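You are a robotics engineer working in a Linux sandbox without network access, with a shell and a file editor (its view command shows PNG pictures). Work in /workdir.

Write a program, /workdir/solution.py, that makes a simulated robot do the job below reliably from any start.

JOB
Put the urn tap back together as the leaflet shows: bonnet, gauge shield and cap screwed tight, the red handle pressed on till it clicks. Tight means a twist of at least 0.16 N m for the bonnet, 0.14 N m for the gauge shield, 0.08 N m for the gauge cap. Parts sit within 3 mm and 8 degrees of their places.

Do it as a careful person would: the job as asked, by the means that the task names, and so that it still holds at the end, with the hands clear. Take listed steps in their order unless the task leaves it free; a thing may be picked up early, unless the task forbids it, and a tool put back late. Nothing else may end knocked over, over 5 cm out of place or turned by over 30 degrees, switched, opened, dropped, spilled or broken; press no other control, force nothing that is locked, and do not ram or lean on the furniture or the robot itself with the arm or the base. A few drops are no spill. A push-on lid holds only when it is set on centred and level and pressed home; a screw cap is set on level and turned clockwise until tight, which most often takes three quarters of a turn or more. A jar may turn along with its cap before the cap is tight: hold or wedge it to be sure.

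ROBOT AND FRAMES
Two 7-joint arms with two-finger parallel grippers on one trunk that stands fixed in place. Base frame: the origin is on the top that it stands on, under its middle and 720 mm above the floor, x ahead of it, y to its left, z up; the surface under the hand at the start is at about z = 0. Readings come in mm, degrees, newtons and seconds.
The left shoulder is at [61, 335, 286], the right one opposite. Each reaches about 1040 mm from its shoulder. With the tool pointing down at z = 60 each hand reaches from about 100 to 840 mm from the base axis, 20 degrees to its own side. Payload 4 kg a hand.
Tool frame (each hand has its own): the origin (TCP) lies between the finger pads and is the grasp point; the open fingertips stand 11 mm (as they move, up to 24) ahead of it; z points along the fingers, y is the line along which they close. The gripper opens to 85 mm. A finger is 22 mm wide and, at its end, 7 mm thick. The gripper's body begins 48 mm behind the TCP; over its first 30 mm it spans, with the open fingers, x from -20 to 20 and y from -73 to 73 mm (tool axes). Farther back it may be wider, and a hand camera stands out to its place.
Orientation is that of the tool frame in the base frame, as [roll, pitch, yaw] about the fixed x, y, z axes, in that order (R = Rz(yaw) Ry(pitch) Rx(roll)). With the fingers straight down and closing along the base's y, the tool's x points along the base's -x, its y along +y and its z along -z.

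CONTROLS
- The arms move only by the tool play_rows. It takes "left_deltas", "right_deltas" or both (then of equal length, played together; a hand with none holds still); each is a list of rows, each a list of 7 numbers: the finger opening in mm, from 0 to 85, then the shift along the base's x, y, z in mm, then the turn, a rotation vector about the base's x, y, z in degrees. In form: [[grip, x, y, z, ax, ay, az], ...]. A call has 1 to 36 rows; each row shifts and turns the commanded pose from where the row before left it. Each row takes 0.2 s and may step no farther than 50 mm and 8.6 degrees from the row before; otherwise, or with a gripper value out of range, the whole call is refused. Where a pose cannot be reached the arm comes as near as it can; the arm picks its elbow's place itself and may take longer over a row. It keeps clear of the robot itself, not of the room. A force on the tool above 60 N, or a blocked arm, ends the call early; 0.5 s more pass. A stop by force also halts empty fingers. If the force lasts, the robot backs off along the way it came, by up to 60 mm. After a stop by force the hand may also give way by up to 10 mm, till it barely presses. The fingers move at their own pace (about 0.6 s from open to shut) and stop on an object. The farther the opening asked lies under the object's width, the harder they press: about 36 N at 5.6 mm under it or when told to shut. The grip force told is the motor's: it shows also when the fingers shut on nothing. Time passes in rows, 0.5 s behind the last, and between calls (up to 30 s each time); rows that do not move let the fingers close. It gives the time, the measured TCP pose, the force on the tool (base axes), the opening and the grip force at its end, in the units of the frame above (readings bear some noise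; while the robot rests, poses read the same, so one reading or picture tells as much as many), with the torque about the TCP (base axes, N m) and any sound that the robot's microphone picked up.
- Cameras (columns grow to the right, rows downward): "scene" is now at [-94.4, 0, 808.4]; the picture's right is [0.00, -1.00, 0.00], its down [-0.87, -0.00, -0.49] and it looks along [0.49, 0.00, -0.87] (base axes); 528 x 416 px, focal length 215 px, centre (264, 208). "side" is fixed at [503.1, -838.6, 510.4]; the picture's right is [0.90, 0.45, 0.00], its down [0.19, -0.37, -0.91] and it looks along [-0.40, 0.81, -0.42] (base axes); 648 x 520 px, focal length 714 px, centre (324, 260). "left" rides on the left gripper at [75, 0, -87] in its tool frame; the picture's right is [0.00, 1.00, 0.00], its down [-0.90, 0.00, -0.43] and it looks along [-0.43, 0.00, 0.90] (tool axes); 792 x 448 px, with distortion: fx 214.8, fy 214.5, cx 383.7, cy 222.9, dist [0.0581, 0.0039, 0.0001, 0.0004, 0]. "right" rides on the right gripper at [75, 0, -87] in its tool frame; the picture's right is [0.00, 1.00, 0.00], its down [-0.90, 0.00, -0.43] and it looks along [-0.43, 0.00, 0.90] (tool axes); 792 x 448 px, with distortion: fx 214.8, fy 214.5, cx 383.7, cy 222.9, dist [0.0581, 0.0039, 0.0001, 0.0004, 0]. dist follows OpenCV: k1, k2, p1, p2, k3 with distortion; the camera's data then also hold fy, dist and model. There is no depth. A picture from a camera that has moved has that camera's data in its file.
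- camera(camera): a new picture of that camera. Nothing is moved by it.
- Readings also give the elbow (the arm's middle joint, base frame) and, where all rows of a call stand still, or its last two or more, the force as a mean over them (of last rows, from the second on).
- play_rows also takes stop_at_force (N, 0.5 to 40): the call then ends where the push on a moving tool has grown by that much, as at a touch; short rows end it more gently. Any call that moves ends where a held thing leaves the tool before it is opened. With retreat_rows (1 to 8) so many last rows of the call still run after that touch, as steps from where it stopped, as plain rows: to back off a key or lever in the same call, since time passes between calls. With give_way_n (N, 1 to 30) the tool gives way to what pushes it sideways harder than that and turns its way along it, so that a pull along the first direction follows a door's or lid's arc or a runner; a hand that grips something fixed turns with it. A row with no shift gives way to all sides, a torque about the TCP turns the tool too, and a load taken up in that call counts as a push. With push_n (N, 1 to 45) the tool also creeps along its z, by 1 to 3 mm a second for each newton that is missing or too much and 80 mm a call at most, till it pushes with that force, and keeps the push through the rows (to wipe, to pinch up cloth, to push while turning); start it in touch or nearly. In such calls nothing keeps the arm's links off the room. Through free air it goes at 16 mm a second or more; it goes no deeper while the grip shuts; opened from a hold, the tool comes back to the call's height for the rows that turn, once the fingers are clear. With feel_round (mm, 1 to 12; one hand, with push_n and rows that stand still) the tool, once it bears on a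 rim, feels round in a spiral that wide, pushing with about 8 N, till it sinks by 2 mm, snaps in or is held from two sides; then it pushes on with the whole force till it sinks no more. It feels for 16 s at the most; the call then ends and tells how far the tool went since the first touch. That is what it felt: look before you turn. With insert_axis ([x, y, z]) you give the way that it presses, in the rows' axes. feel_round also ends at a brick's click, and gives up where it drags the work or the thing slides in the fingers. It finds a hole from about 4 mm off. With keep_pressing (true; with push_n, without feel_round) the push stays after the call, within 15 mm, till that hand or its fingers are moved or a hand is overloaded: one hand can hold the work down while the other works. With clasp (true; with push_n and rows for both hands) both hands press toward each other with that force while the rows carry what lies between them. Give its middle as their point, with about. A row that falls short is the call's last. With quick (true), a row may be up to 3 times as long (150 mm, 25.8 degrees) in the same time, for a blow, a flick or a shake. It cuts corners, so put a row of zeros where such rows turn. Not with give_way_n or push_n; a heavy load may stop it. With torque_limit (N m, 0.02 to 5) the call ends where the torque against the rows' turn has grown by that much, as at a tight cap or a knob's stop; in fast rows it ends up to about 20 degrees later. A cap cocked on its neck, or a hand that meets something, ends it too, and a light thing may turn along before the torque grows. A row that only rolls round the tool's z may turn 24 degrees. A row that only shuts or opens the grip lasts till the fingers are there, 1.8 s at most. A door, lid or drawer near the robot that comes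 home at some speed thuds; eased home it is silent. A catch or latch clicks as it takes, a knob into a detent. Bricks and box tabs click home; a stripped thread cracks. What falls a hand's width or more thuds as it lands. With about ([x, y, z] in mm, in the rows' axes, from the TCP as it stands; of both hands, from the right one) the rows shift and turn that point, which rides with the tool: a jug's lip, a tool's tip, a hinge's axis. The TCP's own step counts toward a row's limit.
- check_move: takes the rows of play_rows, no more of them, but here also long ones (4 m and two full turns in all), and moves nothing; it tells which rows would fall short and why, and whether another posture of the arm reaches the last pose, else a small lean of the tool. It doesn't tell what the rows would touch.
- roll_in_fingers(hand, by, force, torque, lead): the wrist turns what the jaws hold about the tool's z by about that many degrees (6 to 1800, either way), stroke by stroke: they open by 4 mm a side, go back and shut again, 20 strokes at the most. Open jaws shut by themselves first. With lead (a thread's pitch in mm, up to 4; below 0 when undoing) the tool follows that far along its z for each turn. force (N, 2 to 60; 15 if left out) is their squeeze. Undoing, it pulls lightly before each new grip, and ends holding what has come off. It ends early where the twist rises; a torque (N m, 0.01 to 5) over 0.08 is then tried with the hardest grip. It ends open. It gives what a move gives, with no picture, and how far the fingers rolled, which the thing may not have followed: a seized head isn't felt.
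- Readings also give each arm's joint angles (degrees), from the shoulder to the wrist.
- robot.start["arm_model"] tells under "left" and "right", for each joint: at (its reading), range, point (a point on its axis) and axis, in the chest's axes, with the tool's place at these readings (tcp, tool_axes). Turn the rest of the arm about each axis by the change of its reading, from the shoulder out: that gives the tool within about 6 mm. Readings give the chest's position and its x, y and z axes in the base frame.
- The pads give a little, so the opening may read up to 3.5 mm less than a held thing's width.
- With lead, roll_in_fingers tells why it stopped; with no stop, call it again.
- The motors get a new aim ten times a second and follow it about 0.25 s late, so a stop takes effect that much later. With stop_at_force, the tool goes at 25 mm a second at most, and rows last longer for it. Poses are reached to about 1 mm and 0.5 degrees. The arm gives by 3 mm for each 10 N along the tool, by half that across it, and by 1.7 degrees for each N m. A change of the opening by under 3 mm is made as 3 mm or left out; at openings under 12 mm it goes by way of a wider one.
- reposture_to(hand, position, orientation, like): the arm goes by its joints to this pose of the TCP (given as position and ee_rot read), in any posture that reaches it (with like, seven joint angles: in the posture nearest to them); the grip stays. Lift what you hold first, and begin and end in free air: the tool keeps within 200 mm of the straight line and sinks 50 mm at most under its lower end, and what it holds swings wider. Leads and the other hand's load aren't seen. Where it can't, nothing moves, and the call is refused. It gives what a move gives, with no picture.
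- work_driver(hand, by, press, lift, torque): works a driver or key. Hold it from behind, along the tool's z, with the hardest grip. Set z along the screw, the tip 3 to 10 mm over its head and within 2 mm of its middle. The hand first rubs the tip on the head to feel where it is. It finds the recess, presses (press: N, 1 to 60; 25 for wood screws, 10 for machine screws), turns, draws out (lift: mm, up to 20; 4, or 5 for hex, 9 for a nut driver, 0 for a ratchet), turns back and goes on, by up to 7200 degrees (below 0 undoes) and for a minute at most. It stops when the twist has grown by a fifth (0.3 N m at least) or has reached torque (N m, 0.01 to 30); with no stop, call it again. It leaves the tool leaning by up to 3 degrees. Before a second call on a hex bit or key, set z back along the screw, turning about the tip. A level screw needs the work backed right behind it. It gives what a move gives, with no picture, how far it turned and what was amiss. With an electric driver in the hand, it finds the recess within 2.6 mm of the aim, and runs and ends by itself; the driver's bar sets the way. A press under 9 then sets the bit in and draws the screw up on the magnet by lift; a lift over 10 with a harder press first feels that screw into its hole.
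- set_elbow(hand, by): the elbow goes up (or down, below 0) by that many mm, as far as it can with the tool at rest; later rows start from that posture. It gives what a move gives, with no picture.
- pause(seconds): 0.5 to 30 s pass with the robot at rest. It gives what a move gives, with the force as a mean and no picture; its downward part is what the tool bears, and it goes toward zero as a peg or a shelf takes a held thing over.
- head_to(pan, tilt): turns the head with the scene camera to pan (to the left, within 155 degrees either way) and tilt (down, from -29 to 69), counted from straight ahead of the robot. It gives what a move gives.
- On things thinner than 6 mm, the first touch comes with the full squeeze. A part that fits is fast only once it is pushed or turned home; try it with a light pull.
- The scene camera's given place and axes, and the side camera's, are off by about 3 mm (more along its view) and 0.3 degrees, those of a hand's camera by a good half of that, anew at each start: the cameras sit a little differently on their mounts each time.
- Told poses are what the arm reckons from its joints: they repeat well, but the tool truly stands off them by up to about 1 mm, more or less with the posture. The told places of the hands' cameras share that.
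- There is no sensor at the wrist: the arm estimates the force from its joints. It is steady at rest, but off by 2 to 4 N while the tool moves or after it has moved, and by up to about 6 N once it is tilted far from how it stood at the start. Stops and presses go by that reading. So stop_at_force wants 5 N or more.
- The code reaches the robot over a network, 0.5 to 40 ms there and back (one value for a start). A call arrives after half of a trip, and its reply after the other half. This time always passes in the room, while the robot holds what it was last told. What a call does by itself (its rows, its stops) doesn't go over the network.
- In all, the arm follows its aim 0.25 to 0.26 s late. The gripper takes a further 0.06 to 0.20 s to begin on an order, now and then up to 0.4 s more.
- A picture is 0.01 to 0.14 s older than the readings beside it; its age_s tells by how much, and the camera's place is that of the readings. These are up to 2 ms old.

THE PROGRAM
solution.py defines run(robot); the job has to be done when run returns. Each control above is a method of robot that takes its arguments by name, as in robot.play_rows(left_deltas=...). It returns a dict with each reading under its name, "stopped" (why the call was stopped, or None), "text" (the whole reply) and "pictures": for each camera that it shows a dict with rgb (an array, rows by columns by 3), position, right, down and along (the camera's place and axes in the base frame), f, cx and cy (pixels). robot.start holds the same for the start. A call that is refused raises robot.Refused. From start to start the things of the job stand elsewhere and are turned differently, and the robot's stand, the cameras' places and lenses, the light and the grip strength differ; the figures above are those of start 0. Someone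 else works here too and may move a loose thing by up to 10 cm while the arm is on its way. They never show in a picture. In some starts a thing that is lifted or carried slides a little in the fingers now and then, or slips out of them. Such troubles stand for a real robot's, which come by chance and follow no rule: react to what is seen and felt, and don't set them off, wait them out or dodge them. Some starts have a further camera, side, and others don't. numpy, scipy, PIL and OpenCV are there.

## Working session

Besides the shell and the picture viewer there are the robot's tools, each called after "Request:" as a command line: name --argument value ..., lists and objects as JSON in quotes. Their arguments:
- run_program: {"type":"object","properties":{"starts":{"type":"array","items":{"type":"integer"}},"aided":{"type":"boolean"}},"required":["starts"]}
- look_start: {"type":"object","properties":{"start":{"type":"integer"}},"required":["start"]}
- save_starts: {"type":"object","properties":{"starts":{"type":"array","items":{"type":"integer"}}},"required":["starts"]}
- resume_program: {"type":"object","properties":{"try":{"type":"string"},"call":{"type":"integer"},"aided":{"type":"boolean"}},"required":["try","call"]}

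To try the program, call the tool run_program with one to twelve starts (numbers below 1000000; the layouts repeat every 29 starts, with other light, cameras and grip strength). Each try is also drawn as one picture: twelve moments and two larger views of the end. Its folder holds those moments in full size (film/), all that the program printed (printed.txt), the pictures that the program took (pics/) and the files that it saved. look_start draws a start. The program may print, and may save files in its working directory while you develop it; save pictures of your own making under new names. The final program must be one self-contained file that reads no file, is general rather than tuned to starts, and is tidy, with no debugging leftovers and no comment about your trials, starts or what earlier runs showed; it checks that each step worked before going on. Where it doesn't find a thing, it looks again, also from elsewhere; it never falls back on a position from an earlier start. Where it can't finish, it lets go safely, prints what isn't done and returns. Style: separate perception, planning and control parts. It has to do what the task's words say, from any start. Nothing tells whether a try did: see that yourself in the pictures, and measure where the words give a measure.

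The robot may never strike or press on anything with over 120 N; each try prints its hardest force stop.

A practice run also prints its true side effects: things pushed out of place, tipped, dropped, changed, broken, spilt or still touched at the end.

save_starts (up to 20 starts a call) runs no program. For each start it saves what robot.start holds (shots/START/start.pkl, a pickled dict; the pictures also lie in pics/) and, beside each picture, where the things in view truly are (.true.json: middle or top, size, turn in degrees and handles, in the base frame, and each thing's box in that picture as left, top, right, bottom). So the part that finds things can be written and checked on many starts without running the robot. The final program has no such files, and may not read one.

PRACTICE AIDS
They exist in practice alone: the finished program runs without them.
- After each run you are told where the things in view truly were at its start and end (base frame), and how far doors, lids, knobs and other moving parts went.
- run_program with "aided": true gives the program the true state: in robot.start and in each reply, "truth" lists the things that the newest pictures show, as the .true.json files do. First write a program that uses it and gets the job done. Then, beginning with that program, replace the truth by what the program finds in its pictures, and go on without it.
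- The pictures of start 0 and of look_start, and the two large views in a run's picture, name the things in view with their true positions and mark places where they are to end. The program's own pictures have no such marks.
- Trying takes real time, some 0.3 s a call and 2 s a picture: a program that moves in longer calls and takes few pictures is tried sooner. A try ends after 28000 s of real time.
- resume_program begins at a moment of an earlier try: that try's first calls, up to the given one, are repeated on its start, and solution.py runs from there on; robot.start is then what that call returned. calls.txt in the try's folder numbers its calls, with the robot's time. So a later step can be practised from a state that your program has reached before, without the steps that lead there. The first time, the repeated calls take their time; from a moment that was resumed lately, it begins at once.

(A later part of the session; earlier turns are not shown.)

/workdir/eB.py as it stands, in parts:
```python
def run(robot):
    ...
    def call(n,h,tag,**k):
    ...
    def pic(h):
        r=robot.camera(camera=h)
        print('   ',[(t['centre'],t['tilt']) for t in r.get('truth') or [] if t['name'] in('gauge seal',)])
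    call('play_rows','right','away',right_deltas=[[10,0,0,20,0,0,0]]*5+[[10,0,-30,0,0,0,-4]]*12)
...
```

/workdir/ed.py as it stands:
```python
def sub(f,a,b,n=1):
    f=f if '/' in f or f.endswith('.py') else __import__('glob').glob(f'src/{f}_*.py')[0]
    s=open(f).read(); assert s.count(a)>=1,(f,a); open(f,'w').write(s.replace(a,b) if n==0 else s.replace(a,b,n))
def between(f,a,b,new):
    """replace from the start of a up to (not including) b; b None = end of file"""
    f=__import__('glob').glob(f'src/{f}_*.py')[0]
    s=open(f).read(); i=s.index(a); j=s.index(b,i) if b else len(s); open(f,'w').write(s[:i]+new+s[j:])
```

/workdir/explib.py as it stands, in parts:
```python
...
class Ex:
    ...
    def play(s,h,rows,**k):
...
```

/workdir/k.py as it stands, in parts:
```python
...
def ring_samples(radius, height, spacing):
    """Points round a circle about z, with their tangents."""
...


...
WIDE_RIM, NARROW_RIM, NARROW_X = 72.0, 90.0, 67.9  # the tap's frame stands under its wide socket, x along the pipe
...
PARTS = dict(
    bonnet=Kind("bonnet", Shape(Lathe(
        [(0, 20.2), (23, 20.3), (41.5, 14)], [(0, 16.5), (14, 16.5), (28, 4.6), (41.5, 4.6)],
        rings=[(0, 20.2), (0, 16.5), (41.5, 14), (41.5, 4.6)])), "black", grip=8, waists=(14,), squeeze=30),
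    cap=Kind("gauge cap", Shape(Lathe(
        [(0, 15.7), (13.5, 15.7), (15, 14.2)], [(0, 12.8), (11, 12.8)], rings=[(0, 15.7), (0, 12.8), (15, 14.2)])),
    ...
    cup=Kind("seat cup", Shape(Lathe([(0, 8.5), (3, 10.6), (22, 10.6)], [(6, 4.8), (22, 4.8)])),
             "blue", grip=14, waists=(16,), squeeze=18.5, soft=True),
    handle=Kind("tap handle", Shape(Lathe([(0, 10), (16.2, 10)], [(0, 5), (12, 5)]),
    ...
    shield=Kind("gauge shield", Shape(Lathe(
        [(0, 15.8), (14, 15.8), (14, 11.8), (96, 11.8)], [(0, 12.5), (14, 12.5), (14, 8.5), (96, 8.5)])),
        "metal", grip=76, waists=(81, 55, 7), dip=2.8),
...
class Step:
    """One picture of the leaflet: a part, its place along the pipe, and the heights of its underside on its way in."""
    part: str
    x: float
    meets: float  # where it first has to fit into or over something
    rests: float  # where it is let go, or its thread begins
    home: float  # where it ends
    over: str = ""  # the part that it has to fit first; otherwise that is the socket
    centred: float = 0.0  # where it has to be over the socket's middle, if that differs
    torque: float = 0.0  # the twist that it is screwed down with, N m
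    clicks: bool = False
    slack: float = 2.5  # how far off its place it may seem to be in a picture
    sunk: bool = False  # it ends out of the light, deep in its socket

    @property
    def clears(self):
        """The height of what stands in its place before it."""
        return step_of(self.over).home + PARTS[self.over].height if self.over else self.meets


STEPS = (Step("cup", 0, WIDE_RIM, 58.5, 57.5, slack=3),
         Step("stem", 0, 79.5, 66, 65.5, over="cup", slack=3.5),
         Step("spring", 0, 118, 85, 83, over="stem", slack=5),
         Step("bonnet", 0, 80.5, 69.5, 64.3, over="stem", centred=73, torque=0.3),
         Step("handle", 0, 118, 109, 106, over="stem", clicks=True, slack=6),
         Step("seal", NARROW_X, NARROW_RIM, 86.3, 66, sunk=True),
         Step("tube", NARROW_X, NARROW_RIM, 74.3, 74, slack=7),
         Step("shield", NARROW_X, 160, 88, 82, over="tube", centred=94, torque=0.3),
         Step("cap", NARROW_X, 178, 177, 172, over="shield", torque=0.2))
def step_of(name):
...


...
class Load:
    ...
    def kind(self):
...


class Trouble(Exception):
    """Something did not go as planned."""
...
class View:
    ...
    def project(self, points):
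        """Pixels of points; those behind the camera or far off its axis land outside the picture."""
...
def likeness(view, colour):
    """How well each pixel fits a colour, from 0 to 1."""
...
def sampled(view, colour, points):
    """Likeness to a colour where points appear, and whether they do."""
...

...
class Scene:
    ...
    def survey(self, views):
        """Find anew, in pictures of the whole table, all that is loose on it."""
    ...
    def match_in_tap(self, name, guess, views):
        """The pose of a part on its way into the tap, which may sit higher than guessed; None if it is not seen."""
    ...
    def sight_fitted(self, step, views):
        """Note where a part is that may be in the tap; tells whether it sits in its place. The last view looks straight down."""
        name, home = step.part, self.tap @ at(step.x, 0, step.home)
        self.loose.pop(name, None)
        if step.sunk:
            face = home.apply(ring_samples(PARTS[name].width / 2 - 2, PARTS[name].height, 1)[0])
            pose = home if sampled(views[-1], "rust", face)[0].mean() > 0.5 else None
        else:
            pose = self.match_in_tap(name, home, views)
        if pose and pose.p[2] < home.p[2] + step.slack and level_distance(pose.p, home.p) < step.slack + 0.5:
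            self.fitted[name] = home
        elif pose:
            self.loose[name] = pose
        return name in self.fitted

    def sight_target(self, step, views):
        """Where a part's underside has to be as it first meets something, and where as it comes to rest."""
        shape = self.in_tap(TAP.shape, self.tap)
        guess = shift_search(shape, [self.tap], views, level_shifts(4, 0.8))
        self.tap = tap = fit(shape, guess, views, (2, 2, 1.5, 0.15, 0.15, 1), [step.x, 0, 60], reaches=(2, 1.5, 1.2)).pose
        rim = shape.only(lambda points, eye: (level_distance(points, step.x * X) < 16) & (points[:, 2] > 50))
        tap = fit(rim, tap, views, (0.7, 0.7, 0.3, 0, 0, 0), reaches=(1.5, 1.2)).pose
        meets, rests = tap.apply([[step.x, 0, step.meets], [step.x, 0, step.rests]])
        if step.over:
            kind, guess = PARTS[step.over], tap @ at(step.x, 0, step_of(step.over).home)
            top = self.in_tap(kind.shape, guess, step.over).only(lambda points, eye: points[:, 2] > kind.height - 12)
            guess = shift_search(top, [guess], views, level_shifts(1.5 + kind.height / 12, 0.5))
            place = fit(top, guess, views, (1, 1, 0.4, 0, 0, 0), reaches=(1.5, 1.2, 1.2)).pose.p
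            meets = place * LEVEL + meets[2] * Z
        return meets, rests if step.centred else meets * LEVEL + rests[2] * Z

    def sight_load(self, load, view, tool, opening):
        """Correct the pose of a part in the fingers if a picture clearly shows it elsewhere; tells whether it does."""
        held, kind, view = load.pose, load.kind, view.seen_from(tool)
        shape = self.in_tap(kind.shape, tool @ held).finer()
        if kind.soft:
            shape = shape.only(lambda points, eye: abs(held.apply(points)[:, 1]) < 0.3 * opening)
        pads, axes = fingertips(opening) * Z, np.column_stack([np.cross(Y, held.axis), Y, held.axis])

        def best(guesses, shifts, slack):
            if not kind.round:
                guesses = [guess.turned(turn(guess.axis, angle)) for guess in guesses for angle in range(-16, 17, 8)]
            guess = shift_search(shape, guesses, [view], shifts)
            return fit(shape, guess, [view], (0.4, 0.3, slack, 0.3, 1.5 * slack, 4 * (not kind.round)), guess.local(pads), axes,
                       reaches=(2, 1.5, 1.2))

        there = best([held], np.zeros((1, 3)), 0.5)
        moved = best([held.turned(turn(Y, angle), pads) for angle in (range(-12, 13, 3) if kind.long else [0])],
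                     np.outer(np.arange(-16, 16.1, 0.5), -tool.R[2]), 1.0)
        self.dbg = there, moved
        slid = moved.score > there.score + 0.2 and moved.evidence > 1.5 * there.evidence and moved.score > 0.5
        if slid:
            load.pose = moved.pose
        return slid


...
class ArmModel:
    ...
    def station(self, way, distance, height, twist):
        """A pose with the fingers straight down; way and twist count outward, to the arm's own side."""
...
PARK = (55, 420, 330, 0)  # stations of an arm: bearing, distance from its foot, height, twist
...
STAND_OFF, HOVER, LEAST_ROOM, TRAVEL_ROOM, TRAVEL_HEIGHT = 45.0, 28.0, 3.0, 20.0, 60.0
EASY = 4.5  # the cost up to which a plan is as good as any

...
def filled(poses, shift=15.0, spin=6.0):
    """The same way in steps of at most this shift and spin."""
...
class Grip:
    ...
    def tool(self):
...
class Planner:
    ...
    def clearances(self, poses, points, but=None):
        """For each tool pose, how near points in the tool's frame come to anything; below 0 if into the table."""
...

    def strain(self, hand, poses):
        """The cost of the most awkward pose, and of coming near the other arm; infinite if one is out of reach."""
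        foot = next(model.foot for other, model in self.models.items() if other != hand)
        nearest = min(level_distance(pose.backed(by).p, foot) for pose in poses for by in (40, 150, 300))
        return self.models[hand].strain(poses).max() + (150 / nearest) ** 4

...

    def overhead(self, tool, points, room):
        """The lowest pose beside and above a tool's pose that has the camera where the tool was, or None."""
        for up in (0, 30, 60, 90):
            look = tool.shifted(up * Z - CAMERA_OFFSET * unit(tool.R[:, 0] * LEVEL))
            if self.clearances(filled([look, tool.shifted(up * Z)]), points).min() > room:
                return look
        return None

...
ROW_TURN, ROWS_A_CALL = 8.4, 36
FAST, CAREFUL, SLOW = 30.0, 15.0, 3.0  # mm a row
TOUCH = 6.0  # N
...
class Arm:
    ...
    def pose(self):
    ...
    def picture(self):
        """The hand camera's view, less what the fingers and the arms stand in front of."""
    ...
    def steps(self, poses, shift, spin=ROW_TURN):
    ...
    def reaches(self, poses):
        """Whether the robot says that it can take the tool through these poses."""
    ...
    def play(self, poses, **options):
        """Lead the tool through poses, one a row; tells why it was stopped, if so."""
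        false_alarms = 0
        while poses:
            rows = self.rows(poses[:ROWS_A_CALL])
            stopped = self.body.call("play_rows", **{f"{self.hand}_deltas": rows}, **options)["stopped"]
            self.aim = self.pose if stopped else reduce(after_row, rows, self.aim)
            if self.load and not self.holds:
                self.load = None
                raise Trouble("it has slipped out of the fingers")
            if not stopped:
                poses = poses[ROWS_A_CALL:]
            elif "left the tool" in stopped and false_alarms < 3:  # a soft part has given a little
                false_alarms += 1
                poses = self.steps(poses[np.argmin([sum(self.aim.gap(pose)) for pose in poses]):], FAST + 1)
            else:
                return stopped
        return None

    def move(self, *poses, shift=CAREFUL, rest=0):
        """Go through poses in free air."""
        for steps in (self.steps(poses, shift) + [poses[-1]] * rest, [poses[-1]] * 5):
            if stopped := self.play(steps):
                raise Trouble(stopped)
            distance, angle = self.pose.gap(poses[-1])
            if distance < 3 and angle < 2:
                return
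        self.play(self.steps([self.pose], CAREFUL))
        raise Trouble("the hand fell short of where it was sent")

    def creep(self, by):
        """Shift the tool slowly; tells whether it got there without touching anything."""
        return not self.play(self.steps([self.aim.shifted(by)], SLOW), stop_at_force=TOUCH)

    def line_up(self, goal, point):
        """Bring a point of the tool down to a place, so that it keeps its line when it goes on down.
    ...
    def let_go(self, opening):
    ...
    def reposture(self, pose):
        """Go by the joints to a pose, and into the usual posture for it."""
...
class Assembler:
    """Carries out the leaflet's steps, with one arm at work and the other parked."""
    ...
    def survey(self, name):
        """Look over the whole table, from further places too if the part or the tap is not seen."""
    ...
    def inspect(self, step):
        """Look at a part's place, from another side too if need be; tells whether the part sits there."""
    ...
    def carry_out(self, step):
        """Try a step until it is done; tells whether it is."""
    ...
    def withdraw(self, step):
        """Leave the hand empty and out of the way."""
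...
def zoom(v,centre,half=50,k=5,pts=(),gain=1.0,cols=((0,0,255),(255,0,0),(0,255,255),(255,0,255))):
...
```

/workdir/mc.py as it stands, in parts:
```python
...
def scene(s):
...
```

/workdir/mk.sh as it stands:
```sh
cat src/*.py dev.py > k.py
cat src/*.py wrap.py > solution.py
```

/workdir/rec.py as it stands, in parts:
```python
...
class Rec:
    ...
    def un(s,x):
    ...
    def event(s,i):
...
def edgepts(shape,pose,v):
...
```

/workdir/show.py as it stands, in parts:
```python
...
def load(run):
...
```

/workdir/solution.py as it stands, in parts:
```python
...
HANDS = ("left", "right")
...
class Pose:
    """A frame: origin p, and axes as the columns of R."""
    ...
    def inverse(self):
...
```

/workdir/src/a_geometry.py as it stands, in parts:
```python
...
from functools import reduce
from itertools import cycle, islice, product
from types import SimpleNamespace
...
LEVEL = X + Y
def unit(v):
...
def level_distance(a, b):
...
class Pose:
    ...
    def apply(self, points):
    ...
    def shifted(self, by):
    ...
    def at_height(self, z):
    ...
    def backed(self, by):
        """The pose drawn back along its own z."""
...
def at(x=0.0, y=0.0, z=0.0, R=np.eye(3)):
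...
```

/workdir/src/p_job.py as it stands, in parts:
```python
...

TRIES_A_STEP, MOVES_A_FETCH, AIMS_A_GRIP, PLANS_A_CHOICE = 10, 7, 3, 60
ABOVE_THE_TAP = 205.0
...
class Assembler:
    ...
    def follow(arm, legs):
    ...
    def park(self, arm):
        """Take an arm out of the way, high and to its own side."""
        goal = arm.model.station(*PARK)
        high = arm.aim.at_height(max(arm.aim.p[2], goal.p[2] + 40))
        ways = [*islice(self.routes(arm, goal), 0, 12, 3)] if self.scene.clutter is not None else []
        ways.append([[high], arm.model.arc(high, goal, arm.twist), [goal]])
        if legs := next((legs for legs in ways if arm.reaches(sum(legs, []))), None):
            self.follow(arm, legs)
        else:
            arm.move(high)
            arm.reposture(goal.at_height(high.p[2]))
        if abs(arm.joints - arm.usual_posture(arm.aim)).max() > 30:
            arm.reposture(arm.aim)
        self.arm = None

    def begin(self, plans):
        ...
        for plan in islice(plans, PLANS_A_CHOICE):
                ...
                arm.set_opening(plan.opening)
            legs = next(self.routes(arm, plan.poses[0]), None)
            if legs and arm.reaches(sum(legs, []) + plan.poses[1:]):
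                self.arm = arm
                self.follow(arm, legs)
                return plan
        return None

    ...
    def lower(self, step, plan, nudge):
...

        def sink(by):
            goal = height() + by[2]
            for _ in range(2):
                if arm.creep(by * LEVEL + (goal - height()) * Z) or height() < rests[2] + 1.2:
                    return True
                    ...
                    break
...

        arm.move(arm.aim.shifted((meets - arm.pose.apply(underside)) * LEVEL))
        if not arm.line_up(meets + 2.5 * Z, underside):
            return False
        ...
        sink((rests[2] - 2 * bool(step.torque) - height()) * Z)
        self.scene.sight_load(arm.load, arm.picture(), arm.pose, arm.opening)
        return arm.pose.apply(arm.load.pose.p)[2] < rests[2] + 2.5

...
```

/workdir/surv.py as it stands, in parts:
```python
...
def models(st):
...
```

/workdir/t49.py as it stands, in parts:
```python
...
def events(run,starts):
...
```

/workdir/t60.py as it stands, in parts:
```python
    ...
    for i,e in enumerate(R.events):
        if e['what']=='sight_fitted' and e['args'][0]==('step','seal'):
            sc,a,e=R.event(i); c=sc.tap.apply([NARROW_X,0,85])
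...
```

View /workdir/v/a.png

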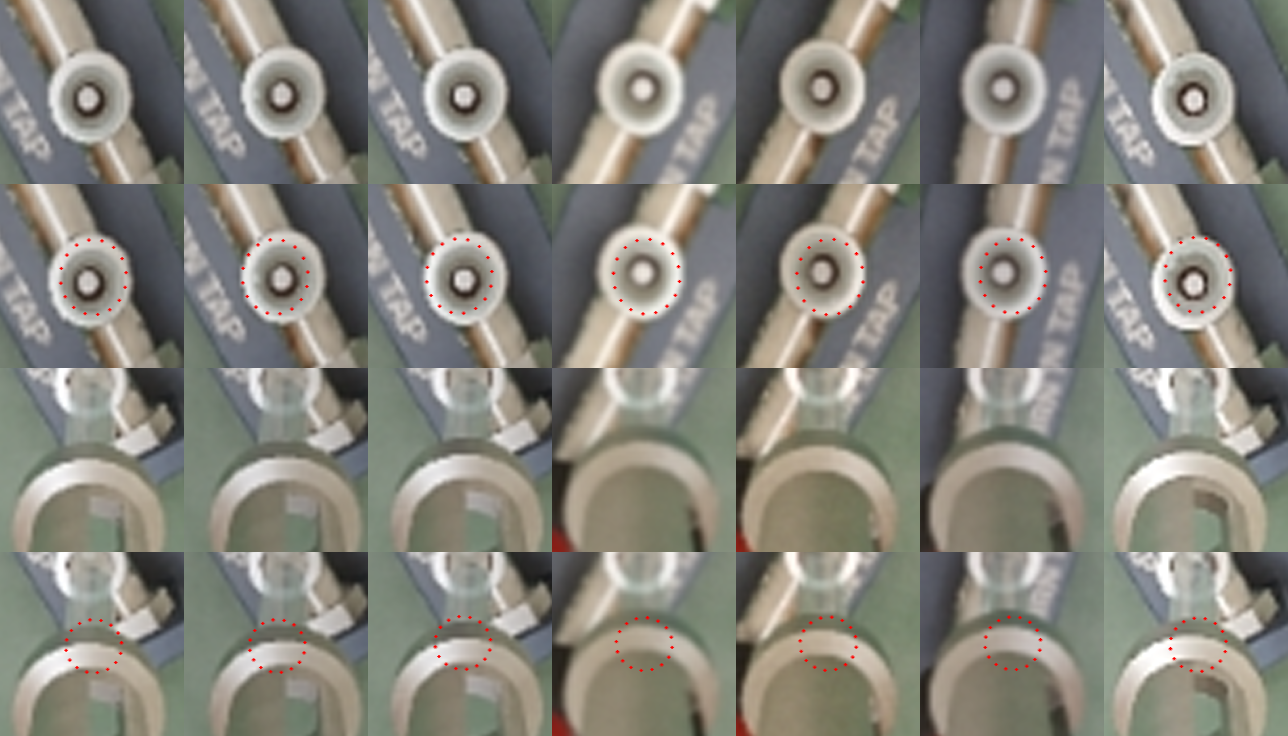

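```bash
cd /workdir && cat > t62.py <<'E'
from rec import *
ims=[]
for s,nm in ((25,'cup'),(0,'cup'),(6,'cup'),(25,'seal'),(6,'seal')):
    R=Rec(34,s)
    ev=[i for i,e in enumerate(R.events) if e['what']=='sight_load' and e['args'][0][1]==nm]
    col=[]
    for i in ev[-3:-1]:
        sc,a,e=R.event(i); load,v,tool,op=a
        c=(tool@load.pose).apply(load.kind.middle)
        col.append(zoom(v,c,28,4.4,gain=1.2,pts=[edgepts(load.kind.shape,tool@load.pose,v)[::3]] if len(col) else []))
    ims.append(np.vstack(col))
cv2.imwrite('v/a.png',np.hstack(ims))
# seal colours
for run,s in ((34,6),(34,0),(34,1),(34,2),(34,25),(33,0),(33,3),(33,7)):
    R=Rec(run,s)
    for i,e in enumerate(R.events):
        if e['what']=='sight_fitted' and e['args'][0]==('step','seal'):
            sc,a,e=R.event(i); v=a[1][-1]; home=sc.tap@at(NARROW_X,0,66); likeness(v,'rust'); T=v.cache['tints']
            def at_(r):
                px=np.round(v.project(home.apply(ring_samples(r,8,1)[0]))).astype(int); return T[px[:,1],px[:,0]].mean(0)
            m=None
            g=sc.match_in_tap('seal',sc.tap@at(NARROW_X,0,80),a[1]); m=sc.dbg
            print(run,s,e['truth']['gauge seal']['centre'][2],'centre',at_(1),'ring',at_(5),'orange',sampled(v,'orange',home.apply(ring_samples(5,8,1)[0]))[0].mean().round(2),'match',m.pose.p[2].round(1),round(m.score,2),round(m.colour,2))
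            break
E
python3 t62.py
```

```text
34 6 92.0 centre [ 0.55 -0.19 -1.27] ring [ 0.68 -0.66 -0.29] orange 1.0 match 88.0 0.69 0.82
34 0 70.0 centre [0.17 0.15 0.2 ] ring [ 0.69 -0.14 -0.99] orange 0.0 match 83.0 0.37 0.29
34 1 70.0 centre [0.15 0.13 0.17] ring [ 0.68 -0.15 -1.1 ] orange 0.0 match 82.2 0.37 0.19
34 2 73.0 centre [ 0.23  0.1  -0.12] ring [ 0.79 -0.29 -1.08] orange 0.21 match 82.2 0.33 0.22
34 25 70.0 centre [0.17 0.11 0.01] ring [ 0.73 -0.23 -0.95] orange 0.02 match 82.4 0.38 0.23
33 0 70.0 centre [0.17 0.15 0.16] ring [ 0.72 -0.17 -1.06] orange 0.0 match 83.5 0.27 0.35
33 3 70.0 centre [0.17 0.14 0.32] ring [ 0.7  -0.18 -0.83] orange 0.0 match 79.7 0.47 0.34
33 7 70.0 centre [0.17 0.12 0.07] ring [ 0.71 -0.19 -1.12] orange 0.0 match 79.8 0.45 0.37
```

View /workdir/v/a.png

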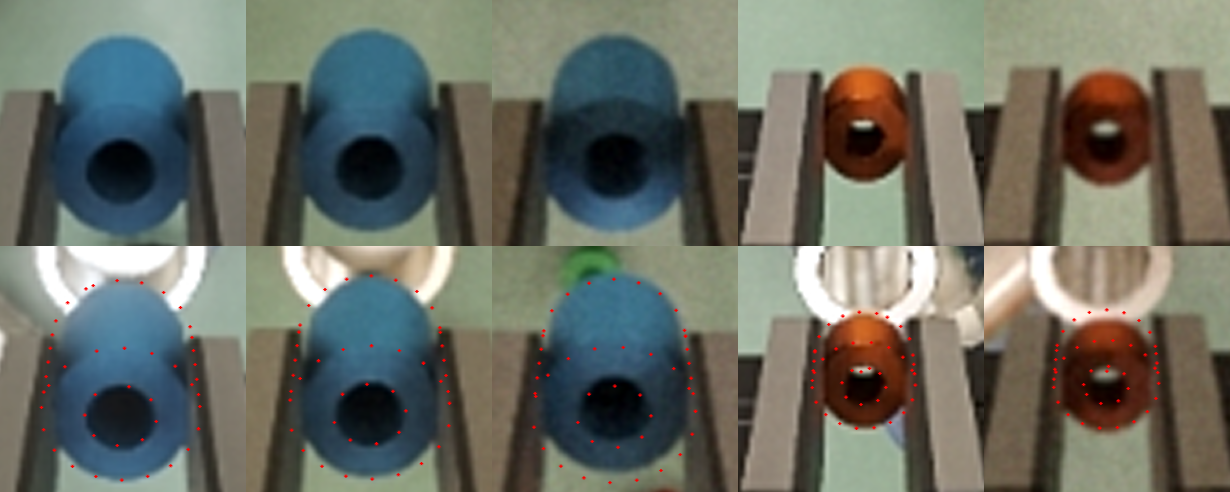

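```bash
cd /workdir && python3 - <<'E'
from ed import *
# models
sub('c','grip=14, waists=(16,), squeeze=18.5','grip=14, waists=(16,), squeeze=16.5')
sub('c','Step("shield", NARROW_X, 160, 88, 82, over="tube", centred=94, torque=0.3)','Step("shield", NARROW_X, 165, 88, 82, over="tube", centred=94, torque=0.3)')
sub('c','[(0, 12.5), (14, 12.5), (14, 8.5), (96, 8.5)]','[(0, 12.5), (10, 12.5), (10, 8.5), (96, 8.5)]')
sub('c','slack: float = 2.5  # how far off its place it may seem to be in a picture','slack: float = 3.0  # how far above its place it may seem to be in a picture')
sub('c','58.5, 57.5, slack=3)','58.5, 57.5)')
# perception
between('g','        if step.sunk:\n','        elif pose:\n','''        if step.sunk:
            face = home.apply(ring_samples(PARTS[name].width / 2 - 2, PARTS[name].height, 1)[0])
            lit, shaded = (sampled(views[-1], colour, face)[0].mean() > 0.6 for colour in (PARTS[name].colour, "rust"))
            pose = self.match_in_tap(name, home.at_height(step.rests - 4), views) if lit else home if shaded else None
        else:
            pose = self.match_in_tap(name, home, views)
        if pose and pose.p[2] < home.p[2] + step.slack and level_distance(pose.p, home.p) < 6:
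            self.fitted[name] = home
''')
sub('g','        if step.over:\n            kind, guess','        if step.over and PARTS[step.over].colour != "glass":\n            kind, guess')
# planning
sub('i','EASY = 4.5','SHOULDER_ROOM, UNDER_SHOULDER = 210.0, 170.0  # the tool keeps this far from the other arm\'s foot, or this low\nEASY = 4.5')
between('i','    def strain(self, hand, poses):','    def overhead(','''    def other_foot(self, hand):
        return next(model.foot for other, model in self.models.items() if other != hand)

    def strain(self, hand, poses):
        """The cost of the most awkward pose, and of coming near the other arm; infinite if one is out of reach."""
        nearest = min(level_distance(pose.backed(by).p, self.other_foot(hand)) for pose in poses for by in (40, 150, 300))
        return self.models[hand].strain(poses).max() + (150 / nearest) ** 4

    def climbs(self, hand, pose, height):
        """Ways from a pose to a height: near the other arm one that slants away from its shoulder, and the straight one."""
        away, top = (pose.p - self.other_foot(hand)) * LEVEL, pose.at_height(height)
        lacking = SHOULDER_ROOM - np.linalg.norm(away)
        slanting = [pose.at_height(max(pose.p[2], UNDER_SHOULDER)), top.shifted(lacking * unit(away))]
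        return [slanting] * bool(lacking > 0 and height > UNDER_SHOULDER) + [[top]]

    def routes(self, hand, start, twist, goal, points, lowest):
        """Clear ways from start to goal, each in three legs: up, round the arm's foot, and up or down."""
        first, last = self.clearances([start, goal], points) - 1
        far = level_distance(start.p, goal.p) > 100
        for height in np.arange(max(start.p[2], lowest * far), max(start.p[2] + 1, 460), 25):
            for up, down in product(self.climbs(hand, start, height), self.climbs(hand, goal, height)):
                arc = self.models[hand].arc(up[-1], down[-1], twist)
                across = filled([up[-1], *arc])
                places = np.array([pose.p for pose in across])
                needed = np.minimum(first + 0.15 * level_distance(places, start.p), last + 0.15 * level_distance(places, goal.p))
                if (min(pose.apply(points)[:, 2].min() for pose in across) > TRAVEL_HEIGHT * far
                        and (self.clearances(across, points) > np.minimum(needed, TRAVEL_ROOM)).all()
                        and self.clearances(filled([start, *up]), points).min() > min(first, 6)
                        and self.clearances(filled([goal, *down]), points).min() > min(last, 6)):
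                    yield [up, arc, [*down[:-1], goal]]

''')
# control
sub('m','FAST, CAREFUL, SLOW = 30.0, 15.0, 3.0','FAST, CAREFUL, SLOW, GENTLE = 30.0, 15.0, 3.0, 1.0')
sub('m','''            stopped = self.body.call("play_rows", **{f"{self.hand}_deltas": rows}, **options)["stopped"]
''','''            reply = self.body.call("play_rows", **{f"{self.hand}_deltas": rows}, **options)
            stopped = reply["stopped"] or ("short by" in reply["text"] and "a pose is out of reach")
''')
sub('m','''        self.play(self.steps([self.pose], CAREFUL))
        raise Trouble("the hand fell short of where it was sent")
''','''        self.creep(self.pose.p - self.aim.p)
        raise Trouble("the hand is held back on its way")
''')
sub('m','def creep(self, by):','def creep(self, by, shift=SLOW):')
sub('m','[self.aim.shifted(by)], SLOW), stop_at_force','[self.aim.shifted(by)], shift), stop_at_force')
# job
between('p','        goal = arm.model.station(*PARK)','        if abs(arm.joints','''        goal = arm.model.station(*PARK)
        climbs = self.planner.climbs(arm.hand, arm.aim, max(arm.aim.p[2], goal.p[2] + 40))
        ways = chain(islice(self.routes(arm, goal), 0, 15, 2) if self.scene.clutter is not None else (),
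                     ([up, arm.model.arc(up[-1], goal, arm.twist), [goal]] for up in climbs))
        if legs := next((legs for legs in ways if arm.reaches(sum(legs, []))), None):
            self.follow(arm, legs)
        else:
            arm.move(*climbs[0])
            arm.reposture(goal.at_height(arm.aim.p[2]))
''')
sub('a','from itertools import cycle,','from itertools import chain, cycle,')
sub('p','''            legs = next(self.routes(arm, plan.poses[0]), None)
            if legs and arm.reaches(sum(legs, []) + plan.poses[1:]):
                self.arm = arm
                self.follow(arm, legs)
                return plan
''','''            for legs in islice(self.routes(arm, plan.poses[0]), ROUTES_A_PLAN):
                if arm.reaches(sum(legs, []) + plan.poses[1:]):
                    self.arm = arm
                    self.follow(arm, legs)
                    return plan
''')
sub('p','TRIES_A_STEP, MOVES_A_FETCH, AIMS_A_GRIP, PLANS_A_CHOICE = 10, 7, 3, 60','TRIES_A_STEP, MOVES_A_FETCH, AIMS_A_GRIP, PLANS_A_CHOICE, ROUTES_A_PLAN = 10, 7, 3, 60, 2')
sub('p','def sink(by):','def sink(by, shift=SLOW):')
sub('p','if arm.creep(by * LEVEL + (goal - height()) * Z) or','if arm.creep(by * LEVEL + (goal - height()) * Z, shift) or')
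between('p','        if not arm.line_up(meets + 2.5','        self.scene.sight_load(arm.load, arm.picture(), arm.pose, arm.opening)\n        return arm.pose.apply(arm.load','''        lowest = rests[2] - 2 * bool(step.torque)
        entered = arm.line_up(meets + 2.5 * Z, underside) and sink(max(lowest - height(), -6.5) * Z, GENTLE)
        if entered and step.centred:
            entered = sink(rests + (step.centred - step.rests) * Z - arm.pose.apply(underside))
        if entered and height() > rests[2] + 1.2:
            sink((lowest - height()) * Z)
''')
E
sh mk.sh; sed -n '/def lower/,/def insert/p' src/p_job.py; cat explib.py | head -50
```

```text
    def lower(self, step, plan, nudge):
        """Sight the held part's place and lower the part until it rests there; tells whether it went in."""
        arm = self.arm
        views = [self.loaded_picture()]
        arm.move(*plan.poses[1:3], rest=1)
        views.append(self.loaded_picture())
        meets, rests = self.scene.sight_target(step, views)
        meets, underside = meets + arm.aim.R @ [*nudge, 0], arm.load.pose.p

        def height():
            return arm.pose.apply(underside)[2]

        def sink(by, shift=SLOW):
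            goal = height() + by[2]
            for _ in range(2):
                if arm.creep(by * LEVEL + (goal - height()) * Z, shift) or height() < rests[2] + 1.2:
                    return True
                if not step.torque:
                    break
                arm.feel_in()
                by = 0 * by
            return height() < goal + 1.2

        arm.move(arm.aim.shifted((meets - arm.pose.apply(underside)) * LEVEL))
        lowest = rests[2] - 2 * bool(step.torque)
        entered = arm.line_up(meets + 2.5 * Z, underside) and sink(max(lowest - height(), -6.5) * Z, GENTLE)
        if entered and step.centred:
            entered = sink(rests + (step.centred - step.rests) * Z - arm.pose.apply(underside))
        if entered and height() > rests[2] + 1.2:
            sink((lowest - height()) * Z)
        self.scene.sight_load(arm.load, arm.picture(), arm.pose, arm.opening)
        return arm.pose.apply(arm.load.pose.p)[2] < rests[2] + 2.5

    def insert(self, step, nudges):
import pickle,time
np.set_printoptions(precision=1,suppress=True,linewidth=220)
def euler(R): return Rotation.from_matrix(R).as_euler('xyz',degrees=True).tolist()
def toolpose(r,h): return Pose(np.array(r[h+'_position'],float), Rotation.from_euler('xyz',r[h+'_ee_rot'],degrees=True).as_matrix())
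def P(x,y,z,yaw=180,R=None): return Pose(np.array([x,y,z],float),tool_down(yaw) if R is None else R)
def rv(R): return np.degrees(Rotation.from_matrix(R).as_rotvec())
def dl(v): return Pose(np.array(v[:3],float),Rotation.from_rotvec(np.radians(v[3:6])).as_matrix())
class Ex:
    def __init__(s,robot):
        s.r=robot; s.last=robot.start; s.log=[]
        d=robot.start
        s.g={h:(85 if d[h+'_width']>84 else d[h+'_width']) for h in HANDS}
        d0=pickle.load(open('/workdir/shots/0/start.pkl','rb')) if 0 else None
        s.m={h:ArmModel(AM[h],Pose(np.array([0,-.1,285.8]),np.array([[1.0, 0.0004, 0.0], [-0.0004, 1.0, 0.0], [0.0, 0.0, 1.0]]).T)) for h in HANDS}
        s.aim={h:toolpose(d,h) for h in HANDS}
        s.mount={h:dl(MT[h]) for h in HANDS}
    def pose(s,h): return toolpose(s.last,h)
    def rows(s,h,P,g=None,step=45,ang=8):
        P0=s.aim[h]
        if g is not None: s.g[h]=g
        dp=P.p-P0.p; dr=rv(P.R@P0.R.T)
        n=int(max(1,np.ceil(np.linalg.norm(dp)/step),np.ceil(np.linalg.norm(dr)/ang)))
        return [[float(v) for v in (s.g[h],*(dp/n),*(dr/n))] for _ in range(n)]
    def play(s,h,rows,**k):
        rows=[[float(v) for v in r] for r in rows]
        for i in range(0,len(rows),36):
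            s.last=s.r.play_rows(**{h+'_deltas':rows[i:i+36]},**k)
        for r in rows: s.aim[h]=s.aim[h].shifted(r[1:4]).turned(Rotation.from_rotvec(np.radians(r[4:])).as_matrix())
        d,a=s.aim[h].gap(s.pose(h))
        if s.last['stopped'] or d>3 or a>2 or 'push_n' in k: s.aim[h]=s.pose(h)
        return s.last
    def go(s,h,P,g=None,step=45,ang=8,still=0,quiet=False,**k):
        r=s.play(h,s.rows(h,P,g,step,ang)+[[s.g[h],0,0,0,0,0,0]]*still,**k)
        n=s.pose(h)
        if not quiet: s.say(h,'go err %s %s'%(n.p-P.p,rv(n.R@P.R.T)))
        return r
    def by(s,h,d,n=1,rot=(0,0,0),still=0,**k):
        s.play(h,[[s.g[h],*(np.array(d)/n),*(np.array(rot)/n)]]*n+[[s.g[h],0,0,0,0,0,0]]*still,**k); s.say(h,'by %s %s'%(d,k or ''))
    def grip(s,h,g):
        s.g[h]=g; s.play(h,[[g,0,0,0,0,0,0]]); s.say(h,'grip %s'%g)
    def pause(s,h,t):
        s.last=s.r.pause(seconds=t); s.say(h,'pause')
    def ik(s,h,P,sw=0):
        q,ok=s.m[h].solve(P.p[None],P.R[None],np.array([sw],float)); return q[0]
    def rep(s,h,P,sw=0):
        q=s.ik(h,P,sw)
        try:
            s.last=s.r.reposture_to(hand=h,position=P.p.tolist(),orientation=euler(P.R),like=q.tolist())
            s.aim[h]=P; s.say(h,'rep %s'%q); return True
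        except s.r.Refused as e: print('REFUSED',P.p,q,e); return False
```

```bash
cd /workdir && cat > mkres.py <<'E'
# mkres.py RUN START CALL prelude.py : solution.py for resume_program; prelude defines go(job, robot)
from rec import *
import base64,zlib,subprocess
run,s,call=map(int,sys.argv[1:4]); R=Rec(run,s)
ev=[i for i,e in enumerate(R.events) if e['n']<=call]; e=R.events[ev[-1]+1 if ev[-1]+1<len(R.events) else ev[-1]]
mounts={}
for i,x in enumerate(R.events):
    if x['what']=='sight_load':
        _,v,tool,_=R.un(x['args']); h=R.pics[v.index].get('hand') or None
        # which hand: the trace names it
        h=[l.split()[4] for l in open(R.dir+'/trace.txt') if ' PIC %d '%v.index in l][0]
        m=tool.inverse()@v.pose; mounts[h]=(m.p,m.R)
for h in HANDS: mounts.setdefault(h,list(mounts.values())[0])
keep={k:R.start[k] for k in('arm_model','chest position','chest axes')}
blob=base64.b64encode(zlib.compress(pickle.dumps(dict(start=keep,mounts=mounts,state=e['state'])))).decode()
subprocess.run('sh mk.sh',shell=True)
open('solution.py','a').write('''
import base64,zlib
_S=_pk.loads(zlib.decompress(base64.b64decode(%r)))
def _un(x):
    if isinstance(x,tuple) and x[0]=='pose': return Pose(x[1],x[2])
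    if isinstance(x,dict): return {a:_un(b) for a,b in x.items()}
    return x
camera_mount=lambda picture,tool: Pose(*_S['mounts'][picture])
def _run(robot):
    robot.start={**robot.start,**_S['start'],'pictures':{h:h for h in HANDS}}
    job=Assembler(robot)
    for f in('tap','block','loose','fitted'): setattr(job.scene,f,_un(_S['state'][f]))
    go(job,robot)
'''%blob+open(sys.argv[4]).read())
E
cat > pre1.py <<'E'
def go(job,robot):
    arm=job.arms['right']; arm.asked_opening=10; job.arm=arm
    arm.move(arm.aim.at_height(260)); arm.move(arm.aim.shifted([90,-130,0])); arm.move(arm.aim.at_height(120)); arm.creep(-19.5*Z); arm.let_go(28); arm.move(arm.aim.shifted(60*Z))
    del job.scene.fitted['seal']; job.scene.loose={}
    job.survey('tube'); job.scene.loose.pop('seal',None)
    step=step_of('seal'); print('inspect',job.inspect(step),'seal' in job.scene.loose)
    for st in STEPS[5:]: print(st.part,job.carry_out(st))
    job.withdraw(STEPS[-1])
E
python3 mkres.py 34 6 702 pre1.py && tail -c 900 solution.py
```

```text
nstance(x,dict): return {a:_un(b) for a,b in x.items()}
    return x
camera_mount=lambda picture,tool: Pose(*_S['mounts'][picture])
def _run(robot):
    robot.start={**robot.start,**_S['start'],'pictures':{h:h for h in HANDS}}
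    job=Assembler(robot)
    for f in('tap','block','loose','fitted'): setattr(job.scene,f,_un(_S['state'][f]))
    go(job,robot)
def go(job,robot):
    arm=job.arms['right']; arm.asked_opening=10; job.arm=arm
    arm.move(arm.aim.at_height(260)); arm.move(arm.aim.shifted([90,-130,0])); arm.move(arm.aim.at_height(120)); arm.creep(-19.5*Z); arm.let_go(28); arm.move(arm.aim.shifted(60*Z))
    del job.scene.fitted['seal']; job.scene.loose={}
    job.survey('tube'); job.scene.loose.pop('seal',None)
    step=step_of('seal'); print('inspect',job.inspect(step),'seal' in job.scene.loose)
    for st in STEPS[5:]: print(st.part,job.carry_out(st))
    job.withdraw(STEPS[-1])
```

Request:
resume_program --try "runs/034_start6" --call 702 --aided true

```text
start 6: the program ran to its end; ended at 2603 s after 878 calls; force stops 0; side effects: none; picture: runs/037_start6/film.png
truly, at the start (base frame, mm): seat cup middle [61.0, -127.0, 11.0], turned 77.0 degrees; valve stem middle [181.0, 155.0, 26.0], turned 26.0 degrees; valve spring middle [150.0, -183.0, 8.0], turned -127.0 degrees; gauge seal middle [302.0, -302.0, 4.0], turned -96.0 degrees; sight tube middle [260.0, 171.0, 54.0], turned -110.0 degrees; bonnet middle [83.0, 71.0, 21.0], turned -40.0 degrees; tap handle middle [108.0, 229.0, 9.0], turned 64.0 degrees; gauge shield middle [255.0, 321.0, 14.0], turned 51.0 degrees; gauge cap middle [213.0, -195.0, 8.0], turned -145.0 degrees; leaflet middle [453.0, 11.0, 133.0], turned -91.0 degrees; spacer bush middle [335.0, -332.0, 8.0], turned -91.0 degrees; draining block middle [269.0, 194.0, 9.0], turned -110.0 degrees; wash jet middle [267.0, -339.0, 17.0], turned -91.0 degrees; wash jet middle [267.0, -383.0, 17.0], turned -91.0 degrees; wash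 jet middle [222.0, -339.0, 17.0], turned -91.0 degrees; thrust washer middle [335.0, -397.0, 3.0], turned -91.0 degrees
truly, at the end (base frame, mm): gauge seal middle [229.0, -9.0, 92.0], turned -22.0 degrees; sight tube middle [319.0, -138.0, 50.0], turned -126.0 degrees; bonnet middle [230.0, 59.0, 85.0], turned 64.0 degrees; tap handle middle [231.0, 60.0, 132.0], turned -91.0 degrees; gauge shield middle [229.0, -9.0, 130.0], turned 69.0 degrees; gauge cap middle [213.0, -195.0, 8.0], turned -145.0 degrees; leaflet middle [505.0, -639.0, 133.0], turned -91.0 degrees; wash arm middle [280.0, -636.0, 13.0], turned -91.0 degrees; rinse arm middle [352.0, -637.0, 10.0], turned -91.0 degrees; folded blue t-shirt middle [160.0, 613.0, 31.0], turned -89.0 degrees; folded blue t-shirt middle [161.0, 604.0, 10.0], turned -92.0 degrees; clean-out stopper middle [260.0, -933.0, 17.0], turned -91.0 degrees; nozzle block middle [215.0, -911.0, 8.0], turned -91.0 degrees; wash jet middle [267.0, -383.0, 17.0], turned -91.0 degrees; thrust washer middle [335.0, -397.0, 3.0], turned -91.0 degrees; wash jet middle [222.0, -383.0, 17.0], turned -91.0 degrees
inspect False True
gauge seal: no hand can get at it
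gauge seal: no hand can get at it
gauge seal: the fingers did not close on it
gauge seal: no hand can get at it
gauge seal: no hand can get at it
gauge seal: no hand can get at it
gauge seal: no hand can get at it
gauge seal: no hand can get at it
gauge seal: no hand can get at it
gauge seal: no hand can get at it
seal False
sight tube: it could not be got into a good grip
sight tube: it could not be got into a good grip
sight tube: no hand can get at it
tube True
gauge shield: it could not be got into a good grip
gauge shield: no hand can get at it
shield True
gauge cap: it could not be got into a good grip
gauge cap: it could not be got into a good grip
gauge cap: it could not be got into a good grip
gauge cap: it could not be got into a good grip
gauge cap: it could not be got into a good grip
gauge cap: it could not be got into a good grip
gauge cap: it could not be got into a good grip
gauge cap: it could not be got into a good grip
gauge cap: it could not be got into a good grip
gauge cap: it could not be got into a good grip
cap False
calls 878 t 2602.6 cpu 282
```

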